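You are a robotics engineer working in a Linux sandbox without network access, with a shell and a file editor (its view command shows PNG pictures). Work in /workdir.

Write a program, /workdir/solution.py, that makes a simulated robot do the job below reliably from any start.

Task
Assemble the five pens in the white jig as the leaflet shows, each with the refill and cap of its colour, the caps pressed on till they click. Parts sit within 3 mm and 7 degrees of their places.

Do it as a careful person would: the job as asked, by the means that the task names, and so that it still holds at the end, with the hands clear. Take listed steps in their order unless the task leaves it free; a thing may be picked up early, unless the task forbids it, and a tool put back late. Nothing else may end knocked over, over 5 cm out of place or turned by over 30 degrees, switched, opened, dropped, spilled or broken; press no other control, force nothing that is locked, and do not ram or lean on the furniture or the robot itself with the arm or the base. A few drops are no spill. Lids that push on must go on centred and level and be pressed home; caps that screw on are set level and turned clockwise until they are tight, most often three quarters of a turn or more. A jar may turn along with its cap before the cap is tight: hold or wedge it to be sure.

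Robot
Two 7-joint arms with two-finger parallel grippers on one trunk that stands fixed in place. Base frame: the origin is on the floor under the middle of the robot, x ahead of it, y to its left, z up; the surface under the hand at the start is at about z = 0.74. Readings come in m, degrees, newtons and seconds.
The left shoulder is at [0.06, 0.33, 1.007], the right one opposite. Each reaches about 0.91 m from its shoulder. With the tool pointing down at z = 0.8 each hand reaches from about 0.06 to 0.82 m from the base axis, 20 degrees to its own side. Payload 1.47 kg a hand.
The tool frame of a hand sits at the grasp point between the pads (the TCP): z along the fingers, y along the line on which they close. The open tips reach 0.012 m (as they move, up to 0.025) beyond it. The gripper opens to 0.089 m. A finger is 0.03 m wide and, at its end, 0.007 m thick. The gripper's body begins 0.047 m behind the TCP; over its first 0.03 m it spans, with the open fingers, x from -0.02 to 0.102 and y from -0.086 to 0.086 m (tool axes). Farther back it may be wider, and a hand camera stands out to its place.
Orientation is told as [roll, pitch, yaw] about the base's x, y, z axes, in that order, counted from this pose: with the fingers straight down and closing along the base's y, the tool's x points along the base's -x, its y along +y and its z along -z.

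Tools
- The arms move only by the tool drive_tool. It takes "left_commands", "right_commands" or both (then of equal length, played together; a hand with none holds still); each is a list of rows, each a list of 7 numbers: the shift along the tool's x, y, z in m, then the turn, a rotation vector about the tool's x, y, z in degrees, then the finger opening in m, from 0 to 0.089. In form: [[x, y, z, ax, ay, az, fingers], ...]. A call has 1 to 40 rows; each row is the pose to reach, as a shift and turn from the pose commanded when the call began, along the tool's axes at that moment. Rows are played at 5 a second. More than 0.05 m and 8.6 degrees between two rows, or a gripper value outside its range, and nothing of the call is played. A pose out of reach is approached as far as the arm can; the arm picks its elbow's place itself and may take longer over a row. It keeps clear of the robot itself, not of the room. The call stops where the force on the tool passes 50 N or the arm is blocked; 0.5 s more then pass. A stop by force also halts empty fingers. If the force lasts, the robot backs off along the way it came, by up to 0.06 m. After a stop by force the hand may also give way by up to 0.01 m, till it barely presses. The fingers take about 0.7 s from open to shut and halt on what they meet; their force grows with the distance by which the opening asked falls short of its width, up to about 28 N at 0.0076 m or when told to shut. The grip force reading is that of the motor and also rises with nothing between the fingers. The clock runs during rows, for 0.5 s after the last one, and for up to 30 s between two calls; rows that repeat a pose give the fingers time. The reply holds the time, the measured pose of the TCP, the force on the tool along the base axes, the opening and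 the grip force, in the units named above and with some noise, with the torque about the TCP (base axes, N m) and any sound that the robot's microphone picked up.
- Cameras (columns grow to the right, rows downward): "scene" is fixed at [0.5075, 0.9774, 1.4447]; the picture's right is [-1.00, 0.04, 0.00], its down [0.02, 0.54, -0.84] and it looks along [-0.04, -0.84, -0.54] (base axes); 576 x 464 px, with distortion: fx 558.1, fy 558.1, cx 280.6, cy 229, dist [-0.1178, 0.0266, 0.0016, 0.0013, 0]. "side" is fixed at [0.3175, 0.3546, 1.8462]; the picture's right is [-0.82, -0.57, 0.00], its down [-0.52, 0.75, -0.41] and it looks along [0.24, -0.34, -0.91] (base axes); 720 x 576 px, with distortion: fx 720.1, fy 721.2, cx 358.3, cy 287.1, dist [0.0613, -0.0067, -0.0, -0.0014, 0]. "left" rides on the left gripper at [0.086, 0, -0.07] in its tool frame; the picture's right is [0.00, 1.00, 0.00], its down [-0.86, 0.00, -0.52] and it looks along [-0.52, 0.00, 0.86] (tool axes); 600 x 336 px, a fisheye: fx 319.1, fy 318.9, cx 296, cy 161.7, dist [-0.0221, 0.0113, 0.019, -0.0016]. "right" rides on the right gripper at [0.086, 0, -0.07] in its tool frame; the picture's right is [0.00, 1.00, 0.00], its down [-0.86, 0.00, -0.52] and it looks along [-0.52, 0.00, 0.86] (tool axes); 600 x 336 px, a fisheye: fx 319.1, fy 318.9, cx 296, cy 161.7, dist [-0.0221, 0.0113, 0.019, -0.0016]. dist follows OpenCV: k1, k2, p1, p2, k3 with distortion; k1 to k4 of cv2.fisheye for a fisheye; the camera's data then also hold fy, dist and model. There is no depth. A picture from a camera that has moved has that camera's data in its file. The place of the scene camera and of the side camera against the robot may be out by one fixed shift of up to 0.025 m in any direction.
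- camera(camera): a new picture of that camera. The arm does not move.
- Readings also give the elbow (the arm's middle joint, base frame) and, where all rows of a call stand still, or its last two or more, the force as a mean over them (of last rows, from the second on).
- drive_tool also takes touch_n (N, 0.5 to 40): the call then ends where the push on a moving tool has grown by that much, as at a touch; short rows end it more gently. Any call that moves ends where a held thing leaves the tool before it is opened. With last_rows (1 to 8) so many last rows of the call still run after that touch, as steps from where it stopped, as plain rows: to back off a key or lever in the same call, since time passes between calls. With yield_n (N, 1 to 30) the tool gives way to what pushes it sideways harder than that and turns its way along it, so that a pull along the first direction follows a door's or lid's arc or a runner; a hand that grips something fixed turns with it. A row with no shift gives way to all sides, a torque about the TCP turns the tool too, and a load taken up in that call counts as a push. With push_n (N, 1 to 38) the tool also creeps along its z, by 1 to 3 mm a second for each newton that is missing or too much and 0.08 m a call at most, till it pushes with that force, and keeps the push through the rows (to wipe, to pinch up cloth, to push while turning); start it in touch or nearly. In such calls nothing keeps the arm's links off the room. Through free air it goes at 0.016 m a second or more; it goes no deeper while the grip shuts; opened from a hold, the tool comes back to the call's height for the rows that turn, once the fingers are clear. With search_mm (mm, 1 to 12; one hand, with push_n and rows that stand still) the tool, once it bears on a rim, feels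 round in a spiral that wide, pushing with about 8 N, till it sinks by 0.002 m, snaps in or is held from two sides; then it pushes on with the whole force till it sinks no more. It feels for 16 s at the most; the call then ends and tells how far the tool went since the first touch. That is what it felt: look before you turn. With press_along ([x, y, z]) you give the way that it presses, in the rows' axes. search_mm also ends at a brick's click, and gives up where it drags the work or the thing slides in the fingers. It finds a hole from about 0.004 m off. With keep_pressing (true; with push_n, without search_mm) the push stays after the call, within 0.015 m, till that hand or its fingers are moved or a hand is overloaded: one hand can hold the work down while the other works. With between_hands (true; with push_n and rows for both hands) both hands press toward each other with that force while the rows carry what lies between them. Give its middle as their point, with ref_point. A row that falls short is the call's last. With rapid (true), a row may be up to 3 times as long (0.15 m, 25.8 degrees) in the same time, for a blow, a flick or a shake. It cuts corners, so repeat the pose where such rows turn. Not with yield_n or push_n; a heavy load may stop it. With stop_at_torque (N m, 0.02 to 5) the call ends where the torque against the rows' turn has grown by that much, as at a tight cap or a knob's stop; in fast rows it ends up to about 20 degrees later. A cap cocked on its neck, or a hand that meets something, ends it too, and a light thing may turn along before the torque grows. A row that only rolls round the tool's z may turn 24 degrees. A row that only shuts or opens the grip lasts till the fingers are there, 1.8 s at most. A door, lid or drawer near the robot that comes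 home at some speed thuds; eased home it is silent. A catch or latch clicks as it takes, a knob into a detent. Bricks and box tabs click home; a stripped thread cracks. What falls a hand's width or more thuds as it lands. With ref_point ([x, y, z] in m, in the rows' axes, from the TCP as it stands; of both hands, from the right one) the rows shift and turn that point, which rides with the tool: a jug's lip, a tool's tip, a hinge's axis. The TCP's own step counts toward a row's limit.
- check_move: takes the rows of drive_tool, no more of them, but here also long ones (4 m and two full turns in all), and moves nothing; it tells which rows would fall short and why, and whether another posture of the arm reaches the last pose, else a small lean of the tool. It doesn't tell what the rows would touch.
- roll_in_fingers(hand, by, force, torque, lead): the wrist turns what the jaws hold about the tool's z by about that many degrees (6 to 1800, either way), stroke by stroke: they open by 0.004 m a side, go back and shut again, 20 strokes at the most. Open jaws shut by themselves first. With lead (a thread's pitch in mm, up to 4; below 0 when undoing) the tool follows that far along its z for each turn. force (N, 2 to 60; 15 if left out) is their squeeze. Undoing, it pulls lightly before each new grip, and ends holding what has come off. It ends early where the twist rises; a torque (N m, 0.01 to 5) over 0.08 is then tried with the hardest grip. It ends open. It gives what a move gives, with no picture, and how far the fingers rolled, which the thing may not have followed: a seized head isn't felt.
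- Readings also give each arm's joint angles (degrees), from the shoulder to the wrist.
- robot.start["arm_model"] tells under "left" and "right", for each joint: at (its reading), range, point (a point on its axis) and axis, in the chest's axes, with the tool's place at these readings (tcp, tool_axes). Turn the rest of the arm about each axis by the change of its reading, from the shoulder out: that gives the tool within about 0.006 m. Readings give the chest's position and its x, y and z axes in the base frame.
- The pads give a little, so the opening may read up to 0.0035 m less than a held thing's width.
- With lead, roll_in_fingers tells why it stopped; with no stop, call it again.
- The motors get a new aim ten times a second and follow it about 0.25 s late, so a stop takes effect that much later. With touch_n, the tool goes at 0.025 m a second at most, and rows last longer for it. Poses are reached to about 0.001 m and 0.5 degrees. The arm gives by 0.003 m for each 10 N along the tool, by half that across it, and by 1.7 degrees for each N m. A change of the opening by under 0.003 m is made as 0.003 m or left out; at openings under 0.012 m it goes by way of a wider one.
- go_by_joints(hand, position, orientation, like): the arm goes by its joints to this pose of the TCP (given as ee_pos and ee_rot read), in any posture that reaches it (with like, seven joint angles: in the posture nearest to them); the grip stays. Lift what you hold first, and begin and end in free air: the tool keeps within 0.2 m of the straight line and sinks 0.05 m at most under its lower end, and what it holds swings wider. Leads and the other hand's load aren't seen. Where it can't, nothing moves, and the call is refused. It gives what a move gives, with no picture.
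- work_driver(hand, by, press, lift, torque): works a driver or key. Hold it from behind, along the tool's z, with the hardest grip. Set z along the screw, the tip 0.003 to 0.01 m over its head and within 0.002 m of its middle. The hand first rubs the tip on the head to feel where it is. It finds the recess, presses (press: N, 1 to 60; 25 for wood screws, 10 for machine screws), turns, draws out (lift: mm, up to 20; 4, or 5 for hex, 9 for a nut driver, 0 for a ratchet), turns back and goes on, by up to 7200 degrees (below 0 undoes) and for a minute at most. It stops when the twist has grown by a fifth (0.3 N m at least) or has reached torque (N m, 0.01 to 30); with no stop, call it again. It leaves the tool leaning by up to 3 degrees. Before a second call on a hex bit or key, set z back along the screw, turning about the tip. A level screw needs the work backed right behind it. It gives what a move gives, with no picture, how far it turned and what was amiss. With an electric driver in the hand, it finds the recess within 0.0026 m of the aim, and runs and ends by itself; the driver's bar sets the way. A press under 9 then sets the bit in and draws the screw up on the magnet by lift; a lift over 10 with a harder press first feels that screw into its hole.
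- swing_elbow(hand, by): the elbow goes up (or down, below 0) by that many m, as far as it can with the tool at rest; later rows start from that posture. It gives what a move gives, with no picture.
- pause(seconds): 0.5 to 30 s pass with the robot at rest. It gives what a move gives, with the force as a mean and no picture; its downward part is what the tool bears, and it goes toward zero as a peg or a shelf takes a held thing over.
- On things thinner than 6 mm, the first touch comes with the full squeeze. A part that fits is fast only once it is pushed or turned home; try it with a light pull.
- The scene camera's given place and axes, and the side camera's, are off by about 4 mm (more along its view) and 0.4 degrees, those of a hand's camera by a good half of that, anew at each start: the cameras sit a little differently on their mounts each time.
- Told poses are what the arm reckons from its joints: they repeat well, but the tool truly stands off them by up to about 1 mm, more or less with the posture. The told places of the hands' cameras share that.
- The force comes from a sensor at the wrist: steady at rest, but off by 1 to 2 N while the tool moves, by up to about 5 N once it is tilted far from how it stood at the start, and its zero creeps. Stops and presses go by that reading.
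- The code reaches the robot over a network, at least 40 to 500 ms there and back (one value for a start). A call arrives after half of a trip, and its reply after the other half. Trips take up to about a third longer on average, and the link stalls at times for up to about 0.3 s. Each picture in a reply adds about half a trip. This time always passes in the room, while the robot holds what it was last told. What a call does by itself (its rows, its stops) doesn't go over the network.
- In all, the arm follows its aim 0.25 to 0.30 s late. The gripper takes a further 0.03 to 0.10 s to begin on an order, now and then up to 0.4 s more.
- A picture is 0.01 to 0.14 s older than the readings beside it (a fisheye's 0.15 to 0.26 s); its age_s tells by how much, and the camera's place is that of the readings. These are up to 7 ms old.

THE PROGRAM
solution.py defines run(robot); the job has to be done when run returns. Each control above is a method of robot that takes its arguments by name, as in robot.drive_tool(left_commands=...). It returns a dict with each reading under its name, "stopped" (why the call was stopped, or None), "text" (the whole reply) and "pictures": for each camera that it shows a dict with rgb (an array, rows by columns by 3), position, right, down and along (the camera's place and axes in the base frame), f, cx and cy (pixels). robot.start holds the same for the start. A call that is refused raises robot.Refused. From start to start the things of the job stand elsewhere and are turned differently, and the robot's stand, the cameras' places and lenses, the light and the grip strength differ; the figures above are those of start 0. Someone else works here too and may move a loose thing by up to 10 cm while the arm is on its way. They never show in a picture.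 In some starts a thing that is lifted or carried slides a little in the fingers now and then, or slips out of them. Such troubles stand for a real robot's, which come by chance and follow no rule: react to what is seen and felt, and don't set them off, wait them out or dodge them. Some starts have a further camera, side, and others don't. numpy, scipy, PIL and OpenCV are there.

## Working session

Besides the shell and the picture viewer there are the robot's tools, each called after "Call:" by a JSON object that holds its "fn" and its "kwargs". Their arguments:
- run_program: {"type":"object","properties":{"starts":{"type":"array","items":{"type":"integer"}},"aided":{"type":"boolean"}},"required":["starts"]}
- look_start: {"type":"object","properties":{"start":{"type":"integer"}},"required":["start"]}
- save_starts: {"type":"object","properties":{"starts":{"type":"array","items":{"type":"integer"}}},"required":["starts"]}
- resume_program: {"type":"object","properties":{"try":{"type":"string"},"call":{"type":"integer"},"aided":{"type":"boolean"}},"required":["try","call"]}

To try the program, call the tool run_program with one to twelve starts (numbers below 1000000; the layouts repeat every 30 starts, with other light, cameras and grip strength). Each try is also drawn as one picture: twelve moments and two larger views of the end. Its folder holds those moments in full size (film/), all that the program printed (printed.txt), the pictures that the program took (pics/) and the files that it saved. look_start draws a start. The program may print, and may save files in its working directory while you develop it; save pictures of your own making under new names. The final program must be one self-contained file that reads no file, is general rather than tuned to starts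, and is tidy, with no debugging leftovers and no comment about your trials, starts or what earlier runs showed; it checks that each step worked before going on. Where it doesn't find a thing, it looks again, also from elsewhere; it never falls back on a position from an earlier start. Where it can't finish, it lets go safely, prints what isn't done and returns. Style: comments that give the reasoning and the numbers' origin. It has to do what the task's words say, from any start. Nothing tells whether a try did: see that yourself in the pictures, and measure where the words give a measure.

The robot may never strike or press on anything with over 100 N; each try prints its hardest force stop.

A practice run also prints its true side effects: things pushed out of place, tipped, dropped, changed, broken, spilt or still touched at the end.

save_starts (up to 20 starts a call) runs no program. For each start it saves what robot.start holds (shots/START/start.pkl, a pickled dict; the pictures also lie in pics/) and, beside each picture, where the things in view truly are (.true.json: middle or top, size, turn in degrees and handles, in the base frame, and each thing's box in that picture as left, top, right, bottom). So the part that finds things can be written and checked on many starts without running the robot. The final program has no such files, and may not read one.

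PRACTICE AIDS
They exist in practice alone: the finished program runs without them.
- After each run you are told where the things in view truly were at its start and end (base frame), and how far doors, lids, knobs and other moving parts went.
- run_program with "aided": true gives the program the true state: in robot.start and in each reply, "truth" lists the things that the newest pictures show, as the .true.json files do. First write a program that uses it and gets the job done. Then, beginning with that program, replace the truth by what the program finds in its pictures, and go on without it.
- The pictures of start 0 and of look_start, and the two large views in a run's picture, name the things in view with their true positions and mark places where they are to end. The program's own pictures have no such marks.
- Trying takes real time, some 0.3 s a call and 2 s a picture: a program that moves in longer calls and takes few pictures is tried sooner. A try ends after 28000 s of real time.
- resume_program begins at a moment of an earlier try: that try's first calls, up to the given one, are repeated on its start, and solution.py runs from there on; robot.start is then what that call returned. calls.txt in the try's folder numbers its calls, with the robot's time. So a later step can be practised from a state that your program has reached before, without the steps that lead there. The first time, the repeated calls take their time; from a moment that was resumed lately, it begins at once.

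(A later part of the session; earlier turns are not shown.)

```bash
cd /workdir && ls && wc -l src/* && cat build.sh exp.sh && cat src/a_head.py src/b_vision.py
```

```text
build.sh
cam0.py
dv.py
ed.py
exp
exp.sh
geo1.py
geo2.py
geo3.py
ik.py
lg.py
lib0.py
ov.py
pics
raw.py
reach.py
runs
shots
slides.py
solution.py
src
src_v1
src_v2a
start0
stops.py
sv.py
t18.py
t18b.py
t19.py
t20.py
t21.py
tmp
up.py
  167 src/a_head.py
  229 src/b_vision.py
  309 src/c_things.py
  126 src/d_stray.py
  227 src/e_hand.py
  231 src/f_cell.py
  181 src/g_plan.py
  296 src/h_work.py
   93 src/z_dev.py
 1859 total
#!/bin/bash
cd /workdir
if [ "$1" = final ]; then cat src/[a-y]_*.py > solution.py; else cat src/[a-z]_*.py > solution.py; fi
python3 -c "import ast;ast.parse(open('solution.py').read())" && wc -l solution.py
#!/bin/bash
cd /workdir; cat src/[a-z]_*.py exp/$1.py > solution.py; python3 -c "import ast;ast.parse(open('solution.py').read())"
"""Assemble five pens in the white jig: barrels, refills, centre rings, caps.

Everything is found with the two hand cameras. Each camera is first calibrated
on the jig; after that the known shapes of the kit are fitted to the edges in
its pictures. A part is taken from its rack, looked at in the fingers, lowered
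into its place by touch and looked at again. One that slips out of the fingers
is searched for and picked up where it lies. Lengths are in m and angles in
degrees, in the base frame unless said otherwise.
"""
import copy
import functools
import itertools
from collections import namedtuple

import cv2
import numpy as np
from scipy.optimize import least_squares, linear_sum_assignment
from scipy.spatial.transform import Rotation

MM = 0.001
AHEAD, LEFT, UP = np.eye(3)

# ---------------------------------------------------------------- the kit
# Sizes are those of the kit, measured by triangulation and by touch.
TABLE = 0.740
PENS = 5
PITCH = 40 * MM                     # between neighbours, in the jig and in both racks
JIG_TOP = TABLE + 50 * MM
NECK_TOP = TABLE + 92 * MM          # of a barrel in the jig
REFILL_TOP = TABLE + 122 * MM       # of a refill in its barrel
HOLE_RADIUS, DOT_RADIUS = 7.5 * MM, 6 * MM
DOT_OFFSET = 23.5 * MM              # from each hole to its colour dot
RACK_SIZE = (210 * MM, 100 * MM)

# A part is a stack of cylinders. Places on it count from its foot, which is its lower end in the pen.
Section = namedtuple("Section", "low high radius paint")
Kind = namedtuple("Kind", [
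    "name", "length", "width", "sections",
    "stored", "side",               # in the rack: the height of the foot, the row's place across the rack
    "seated",                       # the height of the foot in the finished pen
    "entry",                        # the height of what it has to pass first on its way down
    "freed", "caught",              # the foot is lowered to the first height; from the second on it is safely in
    "tips",                         # where the fingertips end when it is taken standing
    "station",                      # where they touch the table when it is taken lying
])


def sections(*rows):
    return tuple(Section(low * MM, high * MM, radius * MM, paint) for low, high, radius, paint in rows)


# The barrel drops its last few mm by itself, which leaves it free of side load.
BARREL = Kind("barrel", 86 * MM, 14 * MM,
              sections((18, 70, 6.8, "own"), (70, 85.7, 5.1, "brass"), (0, 18, 3, "chrome")),
              stored=TABLE + 6 * MM, side=26 * MM, seated=TABLE + 6 * MM, entry=JIG_TOP,
              freed=TABLE + 12 * MM, caught=TABLE + 30 * MM, tips=48 * MM, station=64 * MM)
# The barrel's bore narrows 28 mm below the neck. A refill that is pushed there
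# may wedge, while a free one slides by; so it is let go above that step.
REFILL = Kind("refill", 98 * MM, 5.5 * MM, sections((11, 96.5, 2.7, "own"), (0, 11, 1.2, "chrome")),
              stored=TABLE + 6 * MM, side=-26 * MM, seated=TABLE + 24 * MM, entry=NECK_TOP,
              freed=NECK_TOP - 22 * MM, caught=NECK_TOP - 12 * MM, tips=72 * MM, station=55 * MM)
RING = Kind("ring", 8 * MM, 17 * MM, sections((0.5, 8, 8.2, "brass")),
            stored=TABLE + 24 * MM, side=26 * MM, seated=TABLE + 76 * MM, entry=REFILL_TOP,
            freed=TABLE + 74 * MM, caught=TABLE + 82 * MM, tips=-6.5 * MM, station=4 * MM)
CAP = Kind("cap", 61 * MM, 14 * MM, sections((0, 54, 6.8, "own"), (54, 61, 5.5, "chrome")),
           stored=TABLE + 14 * MM, side=-26 * MM, seated=TABLE + 84 * MM, entry=REFILL_TOP,
           freed=TABLE + 82 * MM, caught=TABLE + 89 * MM, tips=22 * MM, station=24 * MM)
KINDS = (BARREL, REFILL, RING, CAP)     # in the leaflet's order

# A tint is the direction in RGB along which a surface stands out from grey surroundings.
DARK = -np.ones(3) / 3
BRASS = np.array([0.606, 0.170, -0.776])


class Trouble(Exception):
    """A step did not work out."""


# ---------------------------------------------------------------- geometry
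def unit(vector):
    return vector / np.linalg.norm(vector, axis=-1, keepdims=True)


def level(point, height):
    return np.array([point[0], point[1], height])


def heading(vector):
    return np.degrees(np.arctan2(vector[1], vector[0]))


def wrap(angle):
    return (angle + 180) % 360 - 180


def turn(yaw):
    """The rotation about the vertical by this angle."""
    cos, sin = np.cos(np.radians(yaw)), np.sin(np.radians(yaw))
    return np.array([[cos, -sin, 0.0], [sin, cos, 0.0], [0.0, 0.0, 1.0]])


def across(axis):
    """Two directions at right angles to an axis, or to each of several."""
    first = unit(np.cross(axis, [0.01, 0.003, 1]))
    return first, np.cross(axis, first)


def tool_axes(roll, pitch, yaw):
    """The tool's axes, as columns, for an orientation as the robot tells it."""
    return Rotation.from_euler("xyz", [roll, pitch, yaw], degrees=True).as_matrix() @ np.diag([-1.0, 1, -1])


class Pose(namedtuple("Pose", "position pitch yaw")):
    """A pose of the tool in which the fingers close on a level line. The yaw counts whole turns too."""

    @property
    def axes(self):
        return tool_axes(0, self.pitch, self.yaw)

    def at(self, position):
        return self._replace(position=position)

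    def at_height(self, height):
        return self.at(level(self.position, height))


def crossing(start, change, low, high):
    """From which share to which share of its way a ray lies between two bounds."""
    return np.sort([(low - start) / (change + 1e-12), (high - start) / (change + 1e-12)], axis=0)


SHORT_OF = 0.995                    # sight lines end just short of a point, so that its own surface spares it


class Cylinder(namedtuple("Cylinder", "foot axis low high radius")):
    def distance(self, points):
        along = (points - self.foot) @ self.axis
        aside = np.linalg.norm(points - self.foot - along[:, None] * self.axis, axis=1)
        return np.max([aside - self.radius, self.low - along, along - self.high], axis=0)

    def hides(self, eye, points):
        ray = points - eye
        start, rise = (eye - self.foot) @ self.axis, ray @ self.axis
        first, last = np.clip(crossing(start, rise, self.low, self.high), 0, SHORT_OF)
        origin, flat = eye - self.foot - start * self.axis, ray - rise[:, None] * self.axis
        nearest = np.clip(-(flat @ origin) / ((flat ** 2).sum(axis=1) + 1e-12), first, last)
        return (first < last) & (np.linalg.norm(origin + nearest[:, None] * flat, axis=1) < self.radius + 0.5 * MM)


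class Block(namedtuple("Block", "middle yaw size")):
    """An upright box, given by the middle of its top."""

    def distance(self, points):
        local = (points - self.middle) @ turn(self.yaw)
        return np.maximum((np.abs(local[:, :2]) - np.array(self.size) / 2).max(axis=1), local[:, 2])

    def hides(self, eye, points):
        half = np.array(self.size) / 2
        first, last = crossing((eye - self.middle) @ turn(self.yaw), (points - eye) @ turn(self.yaw),
                               np.append(-half, -1), np.append(half, 0))
        return np.maximum(first.max(axis=1), 0) < np.minimum(last.min(axis=1), SHORT_OF)


def solids_of(things):
    return {key: solid for thing in things for key, solid in thing.solids().items()}


# ---------------------------------------------------------------- pictures and edges
FINGERTIP = 24.8 * MM               # beyond the TCP, at the small openings used here
PAD = 15 * MM                       # half the width of a finger
WIDE = 0.089                        # the full opening
SEEN = 0.45                         # a thing is there if this share of its outline is found

# A finger as boxes in the tool frame, in mm: half width in x, y from the pad's face, z.
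FINGER_BOXES = ((15.5, (0, 8), (-15, 25.5)), (11, (0, 15), (-20, 17.5)),
                (17, (1, 22), (-50, -13)), (15, (10, 55), (-70, -28)))

# An outline is a line of points on the edge of a convex thing whose middle is `inside`.
Outline = namedtuple("Outline", "view points inside tint solid")


def ramp(value, none, full):
    return np.clip((value - none) / (full - none), 0, 1)


def chroma(colour):
    """A colour without its brightness; near 0 for black and grey."""
    grey = colour.mean(axis=-1, keepdims=True)
    return (colour - grey) / (grey + 25)


class View:
    """A picture of a hand's fisheye camera, with the hand's pose at that time."""

    def __init__(self, picture, hand):
        self.raw = cv2.GaussianBlur(picture["rgb"].astype(np.float32), (0, 0), 0.8)
        self.gain = hand.gain
        self.position, self.axes, self.opening = hand.position, hand.axes, hand.opening
        self.focal = np.array([picture["f"], picture.get("fy", picture["f"])])
        self.centre = np.array([picture["cx"], picture["cy"]])
        self.dist = np.asarray(picture["dist"], float)
        left, _, right = np.linalg.svd([picture["right"], picture["down"], picture["along"]])
        self.told = picture["position"] + hand.offset, left @ right
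        self.place(hand.mount)
        self.free = self.finger_mask()

    def place(self, mount):
        """Correct the told camera pose by a shift and a rotation vector in its own axes."""
        eye, frame = self.told
        self.eye = eye + mount[:3] @ frame
        self.frame = Rotation.from_rotvec(mount[3:], degrees=True).as_matrix().T @ frame

    def mounted(self, mount):
        other = copy.copy(self)
        other.place(mount)
        return other

    def project(self, points):
        local = (points - self.eye) @ self.frame.T
        radius = np.hypot(local[..., 0], local[..., 1]) + 1e-12
        angle = np.arctan2(radius, local[..., 2])
        square, k = np.minimum(angle, 1.3) ** 2, self.dist
        angle = angle * (1 + square * (k[0] + square * (k[1] + square * (k[2] + square * k[3]))))
        return local[..., :2] * (angle / radius)[..., None] * self.focal + self.centre

    def finger_mask(self):
        """1 where the picture shows neither the fingers nor its own border."""
        mask = np.zeros(self.raw.shape[:2], np.uint8)
        mask[2:-2, 2:-2] = 1
        for side, (half, across, along) in itertools.product((-1, 1), FINGER_BOXES):
            corners = np.array(list(itertools.product((-half, half), across, along))) * MM
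            corners[:, 1] = side * (corners[:, 1] + self.opening / 2)
            corners[:, 2] -= 12 * MM * (self.opening / WIDE) ** 3      # open fingers draw back
            pixels = self.project(self.position + corners @ self.axes.T)
            cv2.fillConvexPoly(mask, cv2.convexHull(np.round(pixels).astype(np.int32)), 0)
        return mask

    @staticmethod
    def lookup(image, pixels, method=cv2.INTER_LINEAR):
        count = pixels.size // 2    # OpenCV wants them as a picture of moderate width
        grid = np.zeros((count // 256 + 1, 256, 2), np.float32)
        grid.reshape(-1, 2)[:count] = pixels.reshape(-1, 2)
        values = cv2.remap(image, grid, None, method).reshape(-1, *image.shape[2:])
        return values[:count].reshape(pixels.shape[:-1] + image.shape[2:])

    def colours(self, pixels):
        return self.lookup(self.raw, pixels) * self.gain

    def shows(self, pixels):
        return self.lookup(self.free, pixels, cv2.INTER_NEAREST) > 0

    def sees(self, points, things):
        """Which points lie in the picture with none of the things in front."""
        seen = self.shows(self.project(points))
        for solid in solids_of(things).values():
            seen[seen] = ~solid.hides(self.eye, points[seen])
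        return seen

    def likeness(self, tint):
        """For each pixel, from 0 to 1, how much it looks like a matt surface of this tint."""
        colours = self.raw * self.gain
        grey, colour = colours.mean(axis=2), chroma(colours)
        strength = np.linalg.norm(colour, axis=2) + 1e-6
        if tint is DARK:            # black is under half as bright as whatever it lies on
            ground = cv2.morphologyEx(grey, cv2.MORPH_CLOSE, np.ones((35, 35)))
            return np.float32(ramp(grey / (ground + 1), 0.6, 0.45) * ramp(strength, 0.3, 0.2) * self.free)
        # The nearest hues, brass and orange, lie 18 degrees apart.
        hue = np.degrees(np.arccos(np.clip(colour @ tint / strength, -1, 1)))
        return np.float32(ramp(strength, 0.12, 0.24) * ramp(hue, 15, 9) * self.free)

    def plan(self, height, middle, half, step):
        """The picture as a map of a level plane: its points, colours and where they are seen."""
        ticks = np.arange(-half, half, step)
        x, y = np.meshgrid(middle[0] + ticks, middle[1] + ticks, indexing="ij")
        points = np.stack([x, y, np.full_like(x, height)], -1)
        pixels = self.project(points)
        return points, self.colours(pixels), self.shows(pixels)


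class Edges:
    """The points of some outlines that no thing hides, with their outward normals in the pictures."""

    def __init__(self, outlines, things=()):
        self.views = list({id(line.view): line.view for line in outlines}.values())
        counts = [len(line.points) for line in outlines]
        groups = np.repeat([self.views.index(line.view) for line in outlines], counts)
        points = np.vstack([line.points for line in outlines])
        normals, self.keep = [], []
        for line in outlines:
            pixels = line.view.project(line.points)
            along = np.gradient(pixels, axis=0)
            normal = along[:, ::-1] * [1, -1] / (np.linalg.norm(along, axis=1)[:, None] + 1e-9)
            normal *= np.sign(np.mean(np.sum(normal * (pixels - line.view.project(line.inside)), axis=1)))
            normals.append(normal)
            self.keep.extend(line.view.shows(pixels + 2.5 * normal) & line.view.shows(pixels - 2.5 * normal))
        self.keep = np.array(self.keep)
        for key, solid in solids_of(things).items():
            foreign = np.repeat([line.solid != key for line in outlines], counts)
            for index, view in enumerate(self.views):
                rows = foreign & self.keep & (groups == index)
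                self.keep[rows] = ~solid.hides(view.eye, points[rows])
        self.groups, self.normals = groups[self.keep], np.vstack(normals)[self.keep]
        self.tints = np.repeat([line.tint for line in outlines], counts, axis=0)[self.keep]
        self.pixels = self.locate(outlines)

    def locate(self, outlines):
        return np.vstack([line.view.project(line.points) for line in outlines])[self.keep]

    def fall(self, pixels):
        """How much each point's tint falls off across the outline, at places (points, tries, 2)."""
        result = np.zeros(pixels.shape[:2])
        for index, view in enumerate(self.views):
            rows = self.groups == index
            if rows.any():
                inner, outer = (pixels[rows] + side * 1.25 * self.normals[rows, None] for side in (-1, 1))
                change = np.einsum("ntc,nc->nt", view.colours(inner) - view.colours(outer), self.tints[rows])
                result[rows] = change * (view.shows(inner) & view.shows(outer))
        return result

    def measure(self, reach):
        """The way to the strongest edge along each normal, in pixels, and its weight."""
        steps = np.arange(-reach - 1, reach + 1.01, 0.25)
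        fall = self.fall(self.pixels[:, None] + steps[:, None] * self.normals[:, None])
        best = fall.argmax(axis=1)
        strength = fall.max(axis=1)
        peak = np.maximum(fall - 0.7 * strength[:, None], 1e-9) * (np.abs(steps - steps[best, None]) <= 2)
        offset = peak @ steps / peak.sum(axis=1)
        # Grain makes falls of up to about 4 grey levels; 15 is a clear edge.
        return offset, ramp(strength, 4, 15) * (np.abs(steps[best]) <= reach)

    def support(self):
        """The share of the points that have an edge within 1.2 pixels."""
        if len(self.pixels) < 8:
            return 0.0
        offset, weight = self.measure(2.0)
        return float(np.mean(np.minimum(2 * weight, 1) * (np.abs(offset) < 1.2)))


def fit(trace, spread, search=True):
    """Find the values, about 0 +- spread, at which a model lies on the pictures' edges.

    A random search that narrows down on the sum of the edges' strengths finds
    the right edges; robust least squares on their distances then refines it.
    trace(values) gives the model's outlines and the things that may hide them.
    Returns the values and the share of the outlines that was found.
    """
    spread = np.asarray(spread, float)
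    random = np.random.default_rng(0)

    def linearise(at):
        edges = Edges(*trace(at * spread))
        slopes = [(edges.locate(trace((at + 0.01 * step) * spread)[0]) - edges.pixels) / 0.01
                  for step in np.eye(len(at))]
        return edges, np.stack(slopes, axis=-1)

    at = np.zeros(len(spread))
    for width in (1.0, 0.4, 0.15) if search else ():
        edges, slopes = linearise(at)
        if len(edges.pixels) < 8:
            return at * spread, 0.0
        tries = np.vstack([0 * at, width * random.normal(size=(1500, len(at)))])
        fall = edges.fall(edges.pixels[:, None] + np.einsum("npk,tk->ntp", slopes, tries))
        score = np.tanh(fall / 15).mean(axis=0) - 0.01 * ((at + tries) ** 2).sum(axis=1)
        at = at + tries[score.argmax()]
    for reach in (3.0, 2.0, 2.0):
        edges, slopes = linearise(at)
        if len(edges.pixels) < 8:
            return at * spread, 0.0
        offset, weight = edges.measure(reach)
        across = np.einsum("np,npk->nk", edges.normals, slopes)
        step = np.zeros(len(at))
        for _ in range(6):
            trust = weight / (1 + ((offset - across @ step) / (0.3 * reach)) ** 2)
            step = np.linalg.solve((across.T * trust) @ across + np.eye(len(at)), (across.T * trust) @ offset - at)
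        at = at + step
    return at * spread, Edges(*trace(at * spread)).support()


def sweep(points, response, inside, outside, yaws, count):
    """The best few (x, y, yaw) for a pattern of spots on a map: high response inside, low outside."""
    step = points[1, 0, 0] - points[0, 0, 0]
    half = int(np.linalg.norm(np.vstack([inside, outside]), axis=1).max() / step) + 1
    scores = []
    for yaw in yaws:
        kernel = np.zeros((2 * half + 1, 2 * half + 1), np.float32)
        for spots, weight in ((inside, 1 / len(inside)), (outside, -1 / len(outside))):
            cells = np.round(spots @ turn(yaw)[:2, :2].T / step).astype(int) + half
            np.add.at(kernel, tuple(cells.T), weight)
        scores.append(cv2.filter2D(response.astype(np.float32), -1, kernel, borderType=cv2.BORDER_CONSTANT))
    best, turns = np.max(scores, axis=0), np.argmax(scores, axis=0)
    for _ in range(count):
        cell = np.unravel_index(best.argmax(), best.shape)
        yield points[cell][0], points[cell][1], yaws[turns[cell]]
        best[np.linalg.norm(points - points[cell], axis=-1) < 0.03] = -np.inf
```

```bash
cd /workdir && cat src/c_things.py
```

```text
# ---------------------------------------------------------------- the things
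STORED, HELD, LOST, LOOSE, SET = "stored", "held", "lost", "loose", "set"
UPRIGHT = np.cos(np.radians(12))    # twice the most that a part can lean in a hole


class Part:
    """A barrel, refill, ring or cap, on an axis that points from its foot to its top."""

    def __init__(self, kind, rack, slot):
        self.kind, self.rack, self.slot = kind, rack, slot
        self.state = STORED
        self.foot, self.axis = np.zeros(3), UP
        self.tint = BRASS if kind is RING else None     # the others' colours have to be read
        self.pen = slot             # the jig's hole that it belongs to; the rings are all alike
        self.clip = None            # the heading of a cap's clip, once it is on its pen
        self.misses = 0

    def __str__(self):
        return f"the {self.kind.name} of pen {self.pen + 1}"

    def at(self, length):
        return self.foot + np.multiply.outer(length, self.axis)

    @property
    def top(self):
        return self.at(self.kind.length)

    @property
    def middle(self):
        return self.at(self.kind.length / 2)

    @property
    def upright(self):
        return self.axis[2] > UPRIGHT

    @property
    def bulge(self):
        """How far the part reaches above and below its axis."""
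        return self.kind.width / 2 * np.linalg.norm(self.axis[:2])

    def placed(self, foot, axis=UP):
        """A copy at another place."""
        other = copy.copy(self)
        other.foot, other.axis = foot, axis
        return other

    def solids(self):
        return {(self.kind.name, self.slot, index): Cylinder(self.foot, self.axis, *section[:3])
                for index, section in enumerate(self.kind.sections)}

    def facing(self, view):
        """Across the axis: the direction to the camera, the one aside of it, and the distance."""
        sight = view.eye - self.foot
        sight = sight - (sight @ self.axis) * self.axis
        return unit(sight), np.cross(self.axis, unit(sight)), np.linalg.norm(sight)

    def outlines(self, view):
        """The two sides and the end arcs of each matt section; chrome only mirrors its surroundings."""
        near, side, distance = self.facing(view)
        eye = (view.eye - self.foot) @ self.axis
        arc = np.linspace(-0.9, 0.9, 14)
        lines = []
        for index, (low, high, radius, paint) in enumerate(self.kind.sections):
            tint = {"own": self.tint, "brass": BRASS, "chrome": None}[paint]
            if tint is None:
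                continue

            def rim(lengths, angles):
                return self.at(lengths) + radius * (np.outer(np.cos(angles), near) + np.outer(np.sin(angles), side))

            # In the shade between the fingers the colour fades, and only a dark shape is left.
            shade = tint + 0.25 * DARK
            edge = np.arccos(min(radius / distance, 0.95))
            lengths = np.linspace(low + MM, high - MM, max(int((high - low) / (2 * MM)), 6))
            pieces = [(rim(lengths, sign * edge), shade) for sign in (-1, 1)]
            for end, beyond in ((low, eye < low), (high, eye > high)):
                joined = [other for other in self.kind.sections if other.paint != paint and end in other[:2]]
                if self.kind is REFILL and not joined:      # it ends in a ball
                    out = unit(np.cross(self.top - view.eye, side))
                    out *= np.sign(out @ self.axis)
                    ball = np.outer(np.cos(arc * 1.5), out) + np.outer(np.sin(arc * 1.5), side)
                    pieces.append((self.at(end) + radius * ball, shade))
                elif joined and paint == "brass" and self.tint is not None:     # against the barrel's colour
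                    pieces.append((rim(end, arc * edge), unit(BRASS - self.tint)))
                elif beyond and not joined:                 # the end face shows, so its far side is the edge
                    pieces.append((rim(end, np.pi + arc * (np.pi - edge)), shade))
                else:
                    pieces.append((rim(end, arc * edge), shade))
            key = (self.kind.name, self.slot, index)
            lines += [Outline(view, points, self.at((low + high) / 2), way, key) for points, way in pieces]
        return lines

    def locate(self, views, modes, things, least=SEEN):
        """Fit the part to some pictures and return the share of its outline that shows.

        modes are the ways in which it may be off: pairs of likely shifts of its foot and its top.
        It keeps its place if less than the least share shows.
        """
        modes = np.array(modes)

        def bent(values):
            foot_shift, top_shift = np.tensordot(values, modes, 1)
            return self.placed(self.foot + foot_shift, unit(self.top + top_shift - self.foot - foot_shift))

        def trace(values):
            other = bent(values)
            return [line for view in views for line in other.outlines(view)], [*things, other]

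        values, support = fit(trace, np.ones(len(modes)))
        if support > least:
            found = bent(values)
            self.foot, self.axis = found.foot, found.axis
        return support

    def swaying(self, foot, top, along=0.0):
        """The modes of a part whose ends may be off to the side, and that may be off along its axis."""
        modes = [pair for way in across(self.axis) for pair in ((foot * way, 0 * way), (0 * way, top * way))]
        return modes + [(along * self.axis, along * self.axis)] * (along > 0)

    def sliding(self, spread):
        """The modes of a part that may be off on a level surface: shifted, and turned if it lies."""
        swing = spread * across(self.axis)[0]
        return shifting(spread) + [(-swing, swing)] * (not self.upright)

    def face(self, view, things):
        """The visible pixels along the coloured side that faces the camera."""
        low, high, radius, _ = self.kind.sections[0]
        points = self.at(np.linspace(low + 3 * MM, high - 3 * MM, 40)) + radius * self.facing(view)[0]
        return view.project(points[view.sees(points, [thing for thing in things if thing is not self])])

    def find_clip(self, view):
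        """The heading of a standing cap's clip if it faces the camera within 25 degrees, else None.

        It shows as a grey stripe, 17 degrees wide and 9 mm from the axis, on the cap's colour.
        """
        angles = heading(view.eye - self.foot) + np.arange(-45, 46)
        points = self.at(np.linspace(26, 46, 20) * MM)[:, None] + [9 * MM * turn(angle)[:, 0] for angle in angles]
        white = view.colours(view.project(points)).min(axis=2).mean(axis=0)
        stripe = white[15:-15] - np.maximum(white[:-30], white[30:])
        # A bare cap is darkest in its middle, so any stripe well above the grain is the clip.
        if stripe.max() < 8:
            return None
        return np.average(angles[15:-15], weights=np.maximum(stripe - stripe.max() / 2, 0))


def shifting(spread):
    """The modes of a part that may be so much aside as a whole."""
    return [(spread * way, spread * way) for way in (AHEAD, LEFT)]


def dark_spot(view, middle, radius):
    angles = np.linspace(0, 2 * np.pi, 24, endpoint=False)
    circle = np.stack([np.cos(angles), np.sin(angles), 0 * angles], axis=1)
    return Outline(view, middle + radius * circle, middle, DARK, None)


class Jig:
    """The white block: five holes in a row along its own y, each with a colour dot in front."""

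    def __init__(self, x, y, yaw):
        self.middle, self.yaw = np.array([x, y, JIG_TOP]), yaw

    def at(self, x, y, height=JIG_TOP):
        return level(self.middle + turn(self.yaw) @ [x, y, 0], height)

    def hole(self, pen):
        return self.at(0, (2 - pen) * PITCH)

    def dot(self, pen):
        return self.at(-DOT_OFFSET, (2 - pen) * PITCH)

    def spots(self):
        return np.array([place(pen) for place in (self.hole, self.dot) for pen in range(PENS)])

    def moved(self, x, y, yaw):
        return Jig(self.middle[0] + x, self.middle[1] + y, self.yaw + yaw)

    def solids(self):
        return {"jig": Block(self.at(-6 * MM, 0), self.yaw, (60 * MM, 210 * MM)),
                "tabs": Block(self.at(-6 * MM, 0, TABLE + 5 * MM), self.yaw, (24 * MM, 254 * MM))}

    def behind(self, points):
        """How far these lie behind the row of holes."""
        return (points - self.middle) @ turn(self.yaw)[:, 0]

    def find_leaflet(self, view):
        """How far behind the holes the leaflet begins: there its shadow gives way to white paper."""
        points, colours, seen = view.plan(TABLE, self.at(0.17, 0), 0.1, 2 * MM)
        grey = cv2.blur(colours.mean(axis=2), (3, 1))
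        edge = (grey[3:] > 1.12 * grey[:-3]) & seen[3:] & seen[:-3]
        return np.sort([*self.behind(points[:-3][edge]), *[0.25] * 20])[19]     # 20 cells are more than grain

    def outlines(self, view, filled=()):
        return ([dark_spot(view, self.dot(pen), DOT_RADIUS) for pen in range(PENS)]
                + [dark_spot(view, self.hole(pen), HOLE_RADIUS) for pen in range(PENS) if pen not in filled])

    @staticmethod
    def find(view):
        """Look for the pattern of ten dark spots anywhere on the table."""
        points, colours, seen = view.plan(JIG_TOP, (0.6, 0.0), 0.4, 2 * MM)
        grey = cv2.GaussianBlur(colours.min(axis=2), (0, 0), 1.0)
        ground = cv2.morphologyEx(grey, cv2.MORPH_CLOSE, cv2.getStructuringElement(cv2.MORPH_ELLIPSE, (11, 11)))
        spotted = np.minimum(1 - grey / (ground + 1), 0.3) * seen
        spots = Jig(0, 0, 0).spots()[:, :2]
        for guess in sweep(points, spotted, spots, spots + [0, PITCH / 2], np.arange(-30, 31, 3), 3):
            jig = Jig(*guess)
            values, support = fit(lambda values: (jig.moved(*values).outlines(view), ()), [2 * MM, 2 * MM, 2])
            jig = jig.moved(*values)
            # With a spot out of sight, the pattern could sit one hole off.
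            ends = [Edges(jig.outlines(view)[pen::PENS]).support() for pen in (0, PENS - 1)]
            if min(support, *ends) > SEEN and view.shows(view.project(jig.spots())).all():
                return jig
        return None


class Rack:
    """A dark block with two rows of five parts, in holes or on pegs. Its own x runs along the rows."""

    def __init__(self, kinds, top):
        self.kinds, self.name = kinds, f"the rack of the {kinds[0].name}s"
        self.middle, self.yaw, self.found = np.array([0.0, 0.0, top]), 0.0, False
        self.parts = [Part(kind, self, slot) for kind in kinds for slot in range(PENS)]

    @property
    def stored(self):
        return [part for part in self.parts if part.state == STORED]

    @property
    def pose(self):
        return np.array([*self.middle[:2], self.yaw])

    def home(self, part):
        """Where the foot of this part stands in the rack."""
        return level(self.middle + turn(self.yaw) @ [(part.slot - 2) * PITCH, part.kind.side, 0], part.kind.stored)

    def put(self, x, y, yaw):
        self.middle, self.yaw, self.found = np.array([x, y, self.middle[2]]), yaw, True
        for part in self.stored:
            part.foot, part.axis = self.home(part), UP
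        return self

    def placed(self, x, y, yaw):
        """A copy at another place."""
        other = copy.copy(self)
        other.parts = [copy.copy(part) for part in self.parts]
        return other.put(x, y, yaw)

    def solids(self):
        pegs = {(self.name, part.kind.name, part.slot): Cylinder(level(self.home(part), self.middle[2]), UP,
                                                                 0, 18 * MM, 4.5 * MM)
                for part in self.parts if part.kind in (RING, CAP)}
        return {self.name: Block(self.middle, self.yaw, RACK_SIZE), **pegs}

    def outlines(self, view):
        """The block's silhouette: its lower edge on the sides that face the camera, else its upper edge."""
        lines = []
        for quarter in range(4):
            out, along, _ = turn(self.yaw + 90 * quarter).T
            depth, width = RACK_SIZE[quarter % 2], RACK_SIZE[1 - quarter % 2]
            points = self.middle + out * depth / 2 + np.outer(np.linspace(-0.45, 0.45, 30), along * width)
            if (view.eye - self.middle) @ out > depth / 2:
                points[:, 2] = TABLE
            lines.append(Outline(view, points, self.middle, DARK, self.name))
        for part in self.parts:
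            if part.state == STORED and part.kind is REFILL:                # it leans, so only its lower half counts
                lines += [side._replace(points=side.points[:len(side.points) // 2]) for side in part.outlines(view)[:2]]
            elif part.state == STORED:
                lines += part.outlines(view)
            elif part.state == SET and part.kind in (BARREL, REFILL):       # these leave a hole
                lines.append(dark_spot(view, level(self.home(part), self.middle[2]), part.kind.width / 2 + 0.6 * MM))
        return lines

    def match(self, views, guess, spread, things):
        """The pose near a guess that fits the pictures best, and the share of the outlines found."""
        def trace(values):
            other = self.placed(*(guess + values))
            return [line for view in views for line in other.outlines(view)], [*things, other, *other.stored]

        values, support = fit(trace, spread)
        return guess + values, support

    def follow(self, views, things):
        """Check that the rack still stands where it was, and refine its place."""
        pose, support = self.match(views, self.pose, [2 * MM, 2 * MM, 1], things)
        if support > SEEN:
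            self.put(*pose)
        return support > SEEN

    def find(self, view, things):
        """Look for a dark rectangle of the rack's size with its parts on it, anywhere in the picture."""
        points, colours, seen = view.plan((self.middle[2] + TABLE) / 2, view.position, 0.45, 4 * MM)
        grey = colours.mean(axis=2)
        table = np.percentile(grey[seen], 70)
        dark = np.clip((0.7 - grey / table) / 0.15, -1, 1) * seen       # the racks are half as bright
        grid = np.mgrid[-0.14:0.141:0.008, -0.084:0.085:0.008].reshape(2, -1).T
        beyond = (np.abs(grid) - np.array(RACK_SIZE) / 2).max(axis=1)
        matches = []
        for guess in sweep(points, dark, grid[beyond < 0], grid[beyond > 4 * MM], np.arange(-75, 76, 5), 3):
            pose, _ = self.match([view], np.array(guess), [8 * MM, 8 * MM, 4], things)
            pose, support = self.match([view], pose, [2 * MM, 2 * MM, 1], things)
            homes = np.array([self.placed(*pose).home(part) for part in self.parts])
            if view.shows(view.project(homes)).mean() > 0.5:
                matches.append((support, *pose))
        if not matches or max(matches)[0] < SEEN:
            return False
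        self.put(*max(matches)[1:])
        return True
```

```bash
cd /workdir && cat src/d_stray.py src/e_hand.py
```

```text
# ---------------------------------------------------------------- a part that has fallen
VOXEL = 2.5 * MM                    # under half the refill's width
ROLL = 0.17                         # a search covers this much to each side


def colour_cloud(views, likes, things, around):
    """A grid of cells over the table, high where the views agree that the sought colour is there."""
    corner = level(around - ROLL, TABLE + VOXEL / 2)
    shape = (int(2 * ROLL / VOXEL),) * 2 + (int(0.17 / VOXEL),)
    cells = corner + VOXEL * np.indices(shape, np.float32).reshape(3, -1).T
    votes = np.array([view.lookup(like, view.project(cells)) for view, like in zip(views, likes)])
    index = np.flatnonzero((votes > 0.5).sum(axis=0) >= 2)
    for solid in solids_of(things).values():
        index = index[solid.distance(cells[index]) > MM]
    seen = np.array([view.sees(cells[index], things) for view in views])
    pro, contra = (votes[:, index] * seen).sum(axis=0), ((1 - votes[:, index]) * seen).sum(axis=0)
    cloud = np.zeros(len(cells))
    # One view alone tells no depth, and a free view of bare table outweighs two in favour.
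    cloud[index] = ramp(pro - 2 * contra, 1, 3)
    return corner, cloud.reshape(shape)


def cloud_guesses(part, corner, cloud, count):
    """The best few copies of the part that lie with their coloured section in the cloud."""
    low, high, radius, _ = part.kind.sections[0]
    along = np.linspace(low - high, high - low, 40) / 2
    angles = 2.4 * np.arange(40)    # a spiral under the surface; the ring is hollow
    ring = radius - 1.5 * MM if part.kind is RING else radius / 2
    random = np.random.default_rng(0)

    def best(middles, axes):
        first, second = across(axes)
        points = middles[:, None] + np.stack([along, ring * np.cos(angles), ring * np.sin(angles)], axis=1) @ \
            np.stack([axes, first, second], axis=1)
        cells = np.round((points - corner) / VOXEL).astype(int)
        inside = ((cells >= 0) & (cells < cloud.shape)).all(axis=-1)
        score = (cloud[tuple(np.moveaxis(cells * inside[..., None], -1, 0))] * inside).sum(axis=1)
        # Views from above leave the cloud too tall; the part is at its bottom.
        row = (score * (1 - 4 * (middles[:, 2] - TABLE))).argmax()
        return middles[row], axes[row]

    for _ in range(count):
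        cells = np.argwhere(cloud > 0)
        if len(cells) < 8:
            return
        starts = corner + VOXEL * random.choice(cells, 30000)
        middle, axis = best(starts + random.normal(size=starts.shape) * 2 * MM, unit(random.normal(size=starts.shape)))
        for width in (1.0, 0.4, 0.2):
            shifts, swings = width * random.normal(size=(2, 3000, 3))
            middle, axis = best(middle + 4 * MM * shifts, unit(axis + 0.15 * swings))
        guess = part.placed(middle - (low + high) / 2 * axis, axis)
        yield guess
        used = Cylinder(guess.foot, axis, low, high, radius).distance(corner + VOXEL * cells) < 2 * VOXEL
        cloud[tuple(cells[used].T)] = 0


def glitter(part, views, things):
    """How much the place of the part's chrome end stands out from the ground just beyond it."""
    low, high, radius, _ = part.kind.sections[-1]
    outward = 1 if low > 0 else -1
    contrasts = []
    for view in views:
        _, side, _ = part.facing(view)
        lengths, offsets = np.meshgrid(np.linspace(low, high, 8)[2:][::outward] - (outward < 0) * (high - low) / 3.5,
                                       np.linspace(-0.7, 0.7, 5) * radius)
        points = part.at(lengths.ravel()) + np.outer(offsets.ravel(), side)
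        seen = view.sees(points, things)
        if seen.mean() > 0.7:
            grey = view.colours(view.project(points[seen])).min(axis=1)
            contrasts.append(np.ptp(grey) / (grey.mean() + 25))
    return np.mean(contrasts) if contrasts else 0.0


def reversed_part(part):
    """The part end for end, with its coloured section in the same place."""
    low, high = part.kind.sections[0][:2]
    return part.placed(part.at(low + high), -part.axis)


def rested(part, things):
    """The ways in which a part like this one stands or lies level on the block or table beneath it."""
    kind, middle = part.kind, part.middle
    ground = max([TABLE] + [solid.middle[2] for solid in solids_of(things).values() if isinstance(solid, Block)
                            and solid.middle[2] < middle[2] and solid.distance(level(middle, TABLE)[None]) < 0])
    axis = unit(level(part.axis, 0))
    standing = part.placed(level(middle, ground))
    lying = part.placed(level(middle, ground + kind.width / 2) - kind.length / 2 * axis, axis)
    return [standing, lying] if kind is RING else [standing if part.axis[2] > 0.7 else lying]


def find_strays(part, views, things, around, likely, least):
    """Copies of the part where these views show it with at least this merit, the best first.

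    likely are copies at places that may hide most of it.
    """
    likes = [view.likeness(part.tint) for view in views]

    def fitted(guess, modes, handicap=0.0):
        """Fit a guess coarsely, then finely. Its merit is the shares of its outline and of its colour that show."""
        guess.locate(views, modes, things, least=0)
        support = guess.locate(views, 0.4 * np.array(modes), things, least=0)
        faces = [view.lookup(like, guess.face(view, things)) for view, like in zip(views, likes)]
        well_seen = sum(len(face) >= 8 for face in faces) >= 2
        return support * np.concatenate(faces).mean() - handicap if well_seen else 0.0, guess

    def best_way(guess):
        """Views from above tell height least well; so resting level is the first thought."""
        ways = [fitted(flat, flat.sliding(2.5 * MM) + [(5 * MM * flat.axis,) * 2] * (not flat.upright))
                for flat in rested(guess, things)]
        return max(*ways, fitted(guess, guess.swaying(3 * MM, 3 * MM, 5 * MM), 0.1), key=lambda way: way[0])

    known = solids_of(thing for thing in things if isinstance(thing, Part) and thing.kind is not REFILL).values()
    found = [fitted(guess, guess.swaying(MM, 2 * MM, MM)) for guess in likely]
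    for guess in cloud_guesses(part, *colour_cloud(views, likes, things, around), 4):
        if part.kind is RING:       # its ends are alike
            merit, stray = best_way(guess if guess.axis[2] > 0 else reversed_part(guess))
        else:
            ways = [best_way(way) for way in (reversed_part(guess), guess)]
            merit, stray = max(ways, key=lambda way: way[0] + glitter(way[1], views, things) * (part.kind is not BARREL))
        if all(solid.distance(stray.middle[None]) > 0 for solid in known):      # else the fit has slid onto another part
            found.append((merit, stray))
            if merit > 0.8:
                break
    return [stray for merit, stray in sorted(found, key=lambda way: -way[0]) if merit > least]


# ---------------------------------------------------------------- the hands
SHOULDER = np.array([0.06, 0.33, 1.007])            # the left one; the right one lies opposite
# From the arm model: the wrist's centre lies 0.247 m behind the TCP and 0.076 m
# toward the shoulder, and the stretched arm holds it 0.649 m from the shoulder.
WRIST_BACK, WRIST_ASIDE, REACH = 0.247, 0.076, 0.632
STEEP = 35                          # a tool that leans more than this brings the wrist near to straight
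CLEAR = TABLE + 0.195               # with the TCP this high the fingertips pass 25 mm over a finished pen
OVERHEAD = TABLE + 0.24             # and here a part may swing in the fingers, too


@functools.lru_cache
def hand_points(opening):
    """Points on the hull of a hand, in the tool frame. The space between the fingers counts as filled."""
    half = opening / 2 / MM
    # Each piece is a run of cross sections in mm: (least x, greatest x, half width in y, z).
    pads = (-15, 15, half + 7, 24.8), (-15, 15, half + 7, -15)
    fingers = (-9, 9, half + 14, 17), (-9, 9, half + 14, -14), (-13, 13, half + 53, -39)
    body = (-22, 22, 55, -47), (-55, 40, 50, -85), (-55, 45, 45, -220)
    camera = (70, 104, 18, -55), (35, 104, 18, -100)
    points = []
    for piece, step in ((pads, 5), (fingers, 6), (body, 10), (camera, 8)):
        def spaced(first, last):
            return np.linspace(first, last, int(np.abs(np.subtract(last, first)).max() / step) + 2)

        for low, high, side, z in np.vstack([spaced(*pair) for pair in zip(piece, piece[1:])]):
            points += [(x, y, z) for x in spaced(low, high) for y in spaced(-side, side)
                       if x in (low, high) or abs(y) == side or z == piece[0][3]]
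    return np.array(points) * MM


def room(pose, opening, solids):
    """The hand's distance from each of some solids in this pose."""
    points = pose.position + hand_points(opening) @ pose.axes.T
    return np.array([solid.distance(points).min() for solid in solids])


def lowest(pose):
    """The height of the hand's lowest point in this pose."""
    return (pose.position + hand_points(0) @ pose.axes.T)[:, 2].min()


def between(start, stops, step):
    """Poses on straight lines through some stops, close enough to be rows of one call."""
    path = []
    for stop in stops:
        swing = np.hypot(stop.pitch - start.pitch, stop.yaw - start.yaw)
        count = int(max(np.linalg.norm(stop.position - start.position) / step, swing / 7.5)) + 1
        path += [Pose(*(a + share * (b - a) for a, b in zip(start, stop))) for share in np.arange(1, count + 1) / count]
        start = stop
    return path


class Link:
    """The calls to the robot, with its latest readings."""

    def __init__(self, robot):
        self.robot, self.reading = robot, robot.start
        self.clicks = 0

    def call(self, control, **arguments):
        try:
            self.reading = getattr(self.robot, control)(**arguments)
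        except self.robot.Refused as refusal:
            raise Trouble(f"{control} was refused: {refusal}") from refusal
        self.clicks += "snap" in str(self.reading.get("heard"))
        return self.reading["stopped"]

    def picture(self, camera):
        return self.robot.camera(camera=camera)["pictures"][camera]


class Hand:
    """One arm with its gripper and camera."""

    def __init__(self, link, name):
        self.link, self.name = link, name
        self.side = 1 if name == "left" else -1
        self.shoulder = SHOULDER * [1, self.side, 1]
        self.asked, self.yaw, self.parked = WIDE, 0.0, False
        self.held = None
        self.mount, self.gain = np.zeros(6), None
        self.offset = np.zeros(3)   # the two arms' reckonings differ by a millimetre or two

    # ---- readings

    def read(self, what):
        return self.link.reading[f"{self.name}_{what}"]

    @property
    def position(self):
        return self.read("ee_pos") + self.offset

    @property
    def axes(self):
        return tool_axes(*self.read("ee_rot"))

    @property
    def pose(self):
        roll, pitch, yaw = self.read("ee_rot")
        return Pose(self.position, pitch, self.yaw + wrap(yaw - self.yaw))

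    @property
    def opening(self):
        return self.read("opening")

    @property
    def load(self):
        """The force with which the work pushes the tool up."""
        return self.read("contact_force")[2]

    def look(self):
        view = View(self.link.picture(self.name), self)
        if self.gain is None:       # the grey table fills most of a first, wide view
            self.gain = view.gain = 110 / np.median(view.raw[view.free > 0], axis=0)
        return view

    # ---- what the arm can do

    def bearing(self, point):
        return heading(point - self.shoulder)

    def facing(self, point, twist, pitch=0):
        """A pose at this point, or as near as the arm reaches, with its yaw counted from the arm's bearing."""
        return self.within_reach(Pose(point, pitch, self.bearing(point) + twist))

    def stretch(self, pose):
        """How far the wrist's centre lies from the shoulder in this pose."""
        along = pose.axes[:, 2]
        way = pose.position - WRIST_BACK * along - self.shoulder
        return np.linalg.norm(way - WRIST_ASIDE * unit(way - (way @ along) * along))

    def within_reach(self, pose):
        """The pose, drawn toward the shoulder as far as need be."""
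        inward = unit(level(self.shoulder - pose.position, 0))
        while self.stretch(pose) > REACH + 10 * MM:
            pose = pose.at(pose.position + 2 * MM * inward)
        return pose

    def strain(self, pose, lift):
        """How awkward a pose is for the arm, which has to rise from it by so much."""
        beyond = self.stretch(pose.at(pose.position + lift * UP)) - REACH
        # The last joint is in its middle at a twist of -180 degrees. Past its ends the elbow has to swing.
        twist = pose.yaw - self.bearing(pose.position)
        wound = abs(twist + 180) - 172
        # Leaning far and straight outward, the tool would come in line with the forearm.
        in_line = abs(pose.pitch) > STEEP and abs(wrap(twist + 180 * (pose.pitch > 0))) < 20
        if beyond > 10 * MM or wound > 42 or in_line:
            return np.inf
        return max(beyond, 0) / MM * 5 + max(wound, 0) * 0.3 + abs(twist + 18) * 0.02

    # ---- moving

    def drive(self, rows, **guards):
        rows = [[float(value) for value in (*row, self.asked)] for row in rows]
        stopped = self.link.call("drive_tool", **{f"{self.name}_commands": rows}, **guards)
        self.yaw, self.parked = self.pose.yaw, False
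        if self.held and self.opening < self.held.kind.width / 2:
            part, self.held = self.held, None
            part.foot = self.position
            raise Trouble(f"{part} has slipped out of the fingers")
        return stopped

    def row(self, pose):
        """The row that leads from the present pose to this one."""
        return [*self.axes.T @ (pose.position - self.position),
                *Rotation.from_matrix(self.axes.T @ pose.axes).as_rotvec(degrees=True)]

    def follow(self, stops, step=40 * MM, **guards):
        """Go through these poses. Returns why it stopped, if it did."""
        path = between(self.pose, stops, step)
        # A row is a turn from the call's start, so one call has to stay under half a turn.
        batch = 22 if np.ptp([pose.yaw for pose in path]) > 150 else 35
        for start in range(0, len(path), batch):
            leg = between(self.pose, path[start:start + batch], step)
            leg += [leg[-1]] * 2    # the arm follows late, and the pictures later still
            stopped = self.drive([self.row(pose) for pose in leg], **guards)
            if stopped:
                return stopped
        return None

    def miss(self, goal):
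        """How far the tool is off a pose, in units of the arm's accuracy of 1 mm and 0.5 degrees."""
        row = self.row(goal)
        return max(np.linalg.norm(row[:3]) / MM, np.linalg.norm(row[3:]) / 0.5)

    def go(self, goal, via=(), step=40 * MM):
        """Move through free air, and check the arrival."""
        stopped = self.follow([*via, goal], step)
        for _ in range(2):
            if not stopped and self.miss(goal) > 2:
                stopped = self.follow([goal], step)
        if stopped or self.miss(goal) > 6:
            raise Trouble(f"the {self.name} hand did not reach {goal.position.round(3)}: {stopped}")

    def rise(self, height, step=20 * MM):
        """Straight up as far as the arm reaches, if the TCP is lower."""
        if self.position[2] < height - 2 * MM:
            path = between(self.pose, [self.pose.at_height(height)], step - 3 * MM)
            self.follow([self.within_reach(pose) for pose in path], 45 * MM)

    def travel(self, goal, height=CLEAR, via=(), opening=None):
        """Up to this height, across by way of some poses, and down to the goal."""
        steep = max(abs(self.pose.pitch), abs(goal.pitch)) > STEEP
        height = max(height, OVERHEAD * steep)
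        self.rise(height)
        self.asked = opening if opening is not None else self.asked
        high = [pose.at_height(max(height, pose.position[2])) for pose in (self.pose, *via, goal)]
        if steep:                   # turning upright keeps the wrist bent the same way all along
            high = [pose._replace(pitch=0) for pose in high] + high[-1:]
        self.go(goal, [self.within_reach(pose) for pose in high[1 - steep:]], 30 * MM if self.held else 40 * MM)

    def grip(self, opening):
        self.held, self.asked = None, opening
        self.drive([[0] * 6])

    def park(self):
        """Out of the other hand's way, with the elbow up and the last joint wound the way the plans expect."""
        if self.parked:
            return
        self.rise(1.0)
        place = np.array([0.36, self.side * 0.40, 1.06])
        bearing = float(self.bearing(place))
        self.link.call("go_by_joints", hand=self.name, position=place.tolist(), orientation=[0, 0, bearing - 25],
                       like=[-self.side * bearing, -20, 0, 125, 0, 80, self.side * 155])
        self.yaw, self.parked = bearing - 25, True
```

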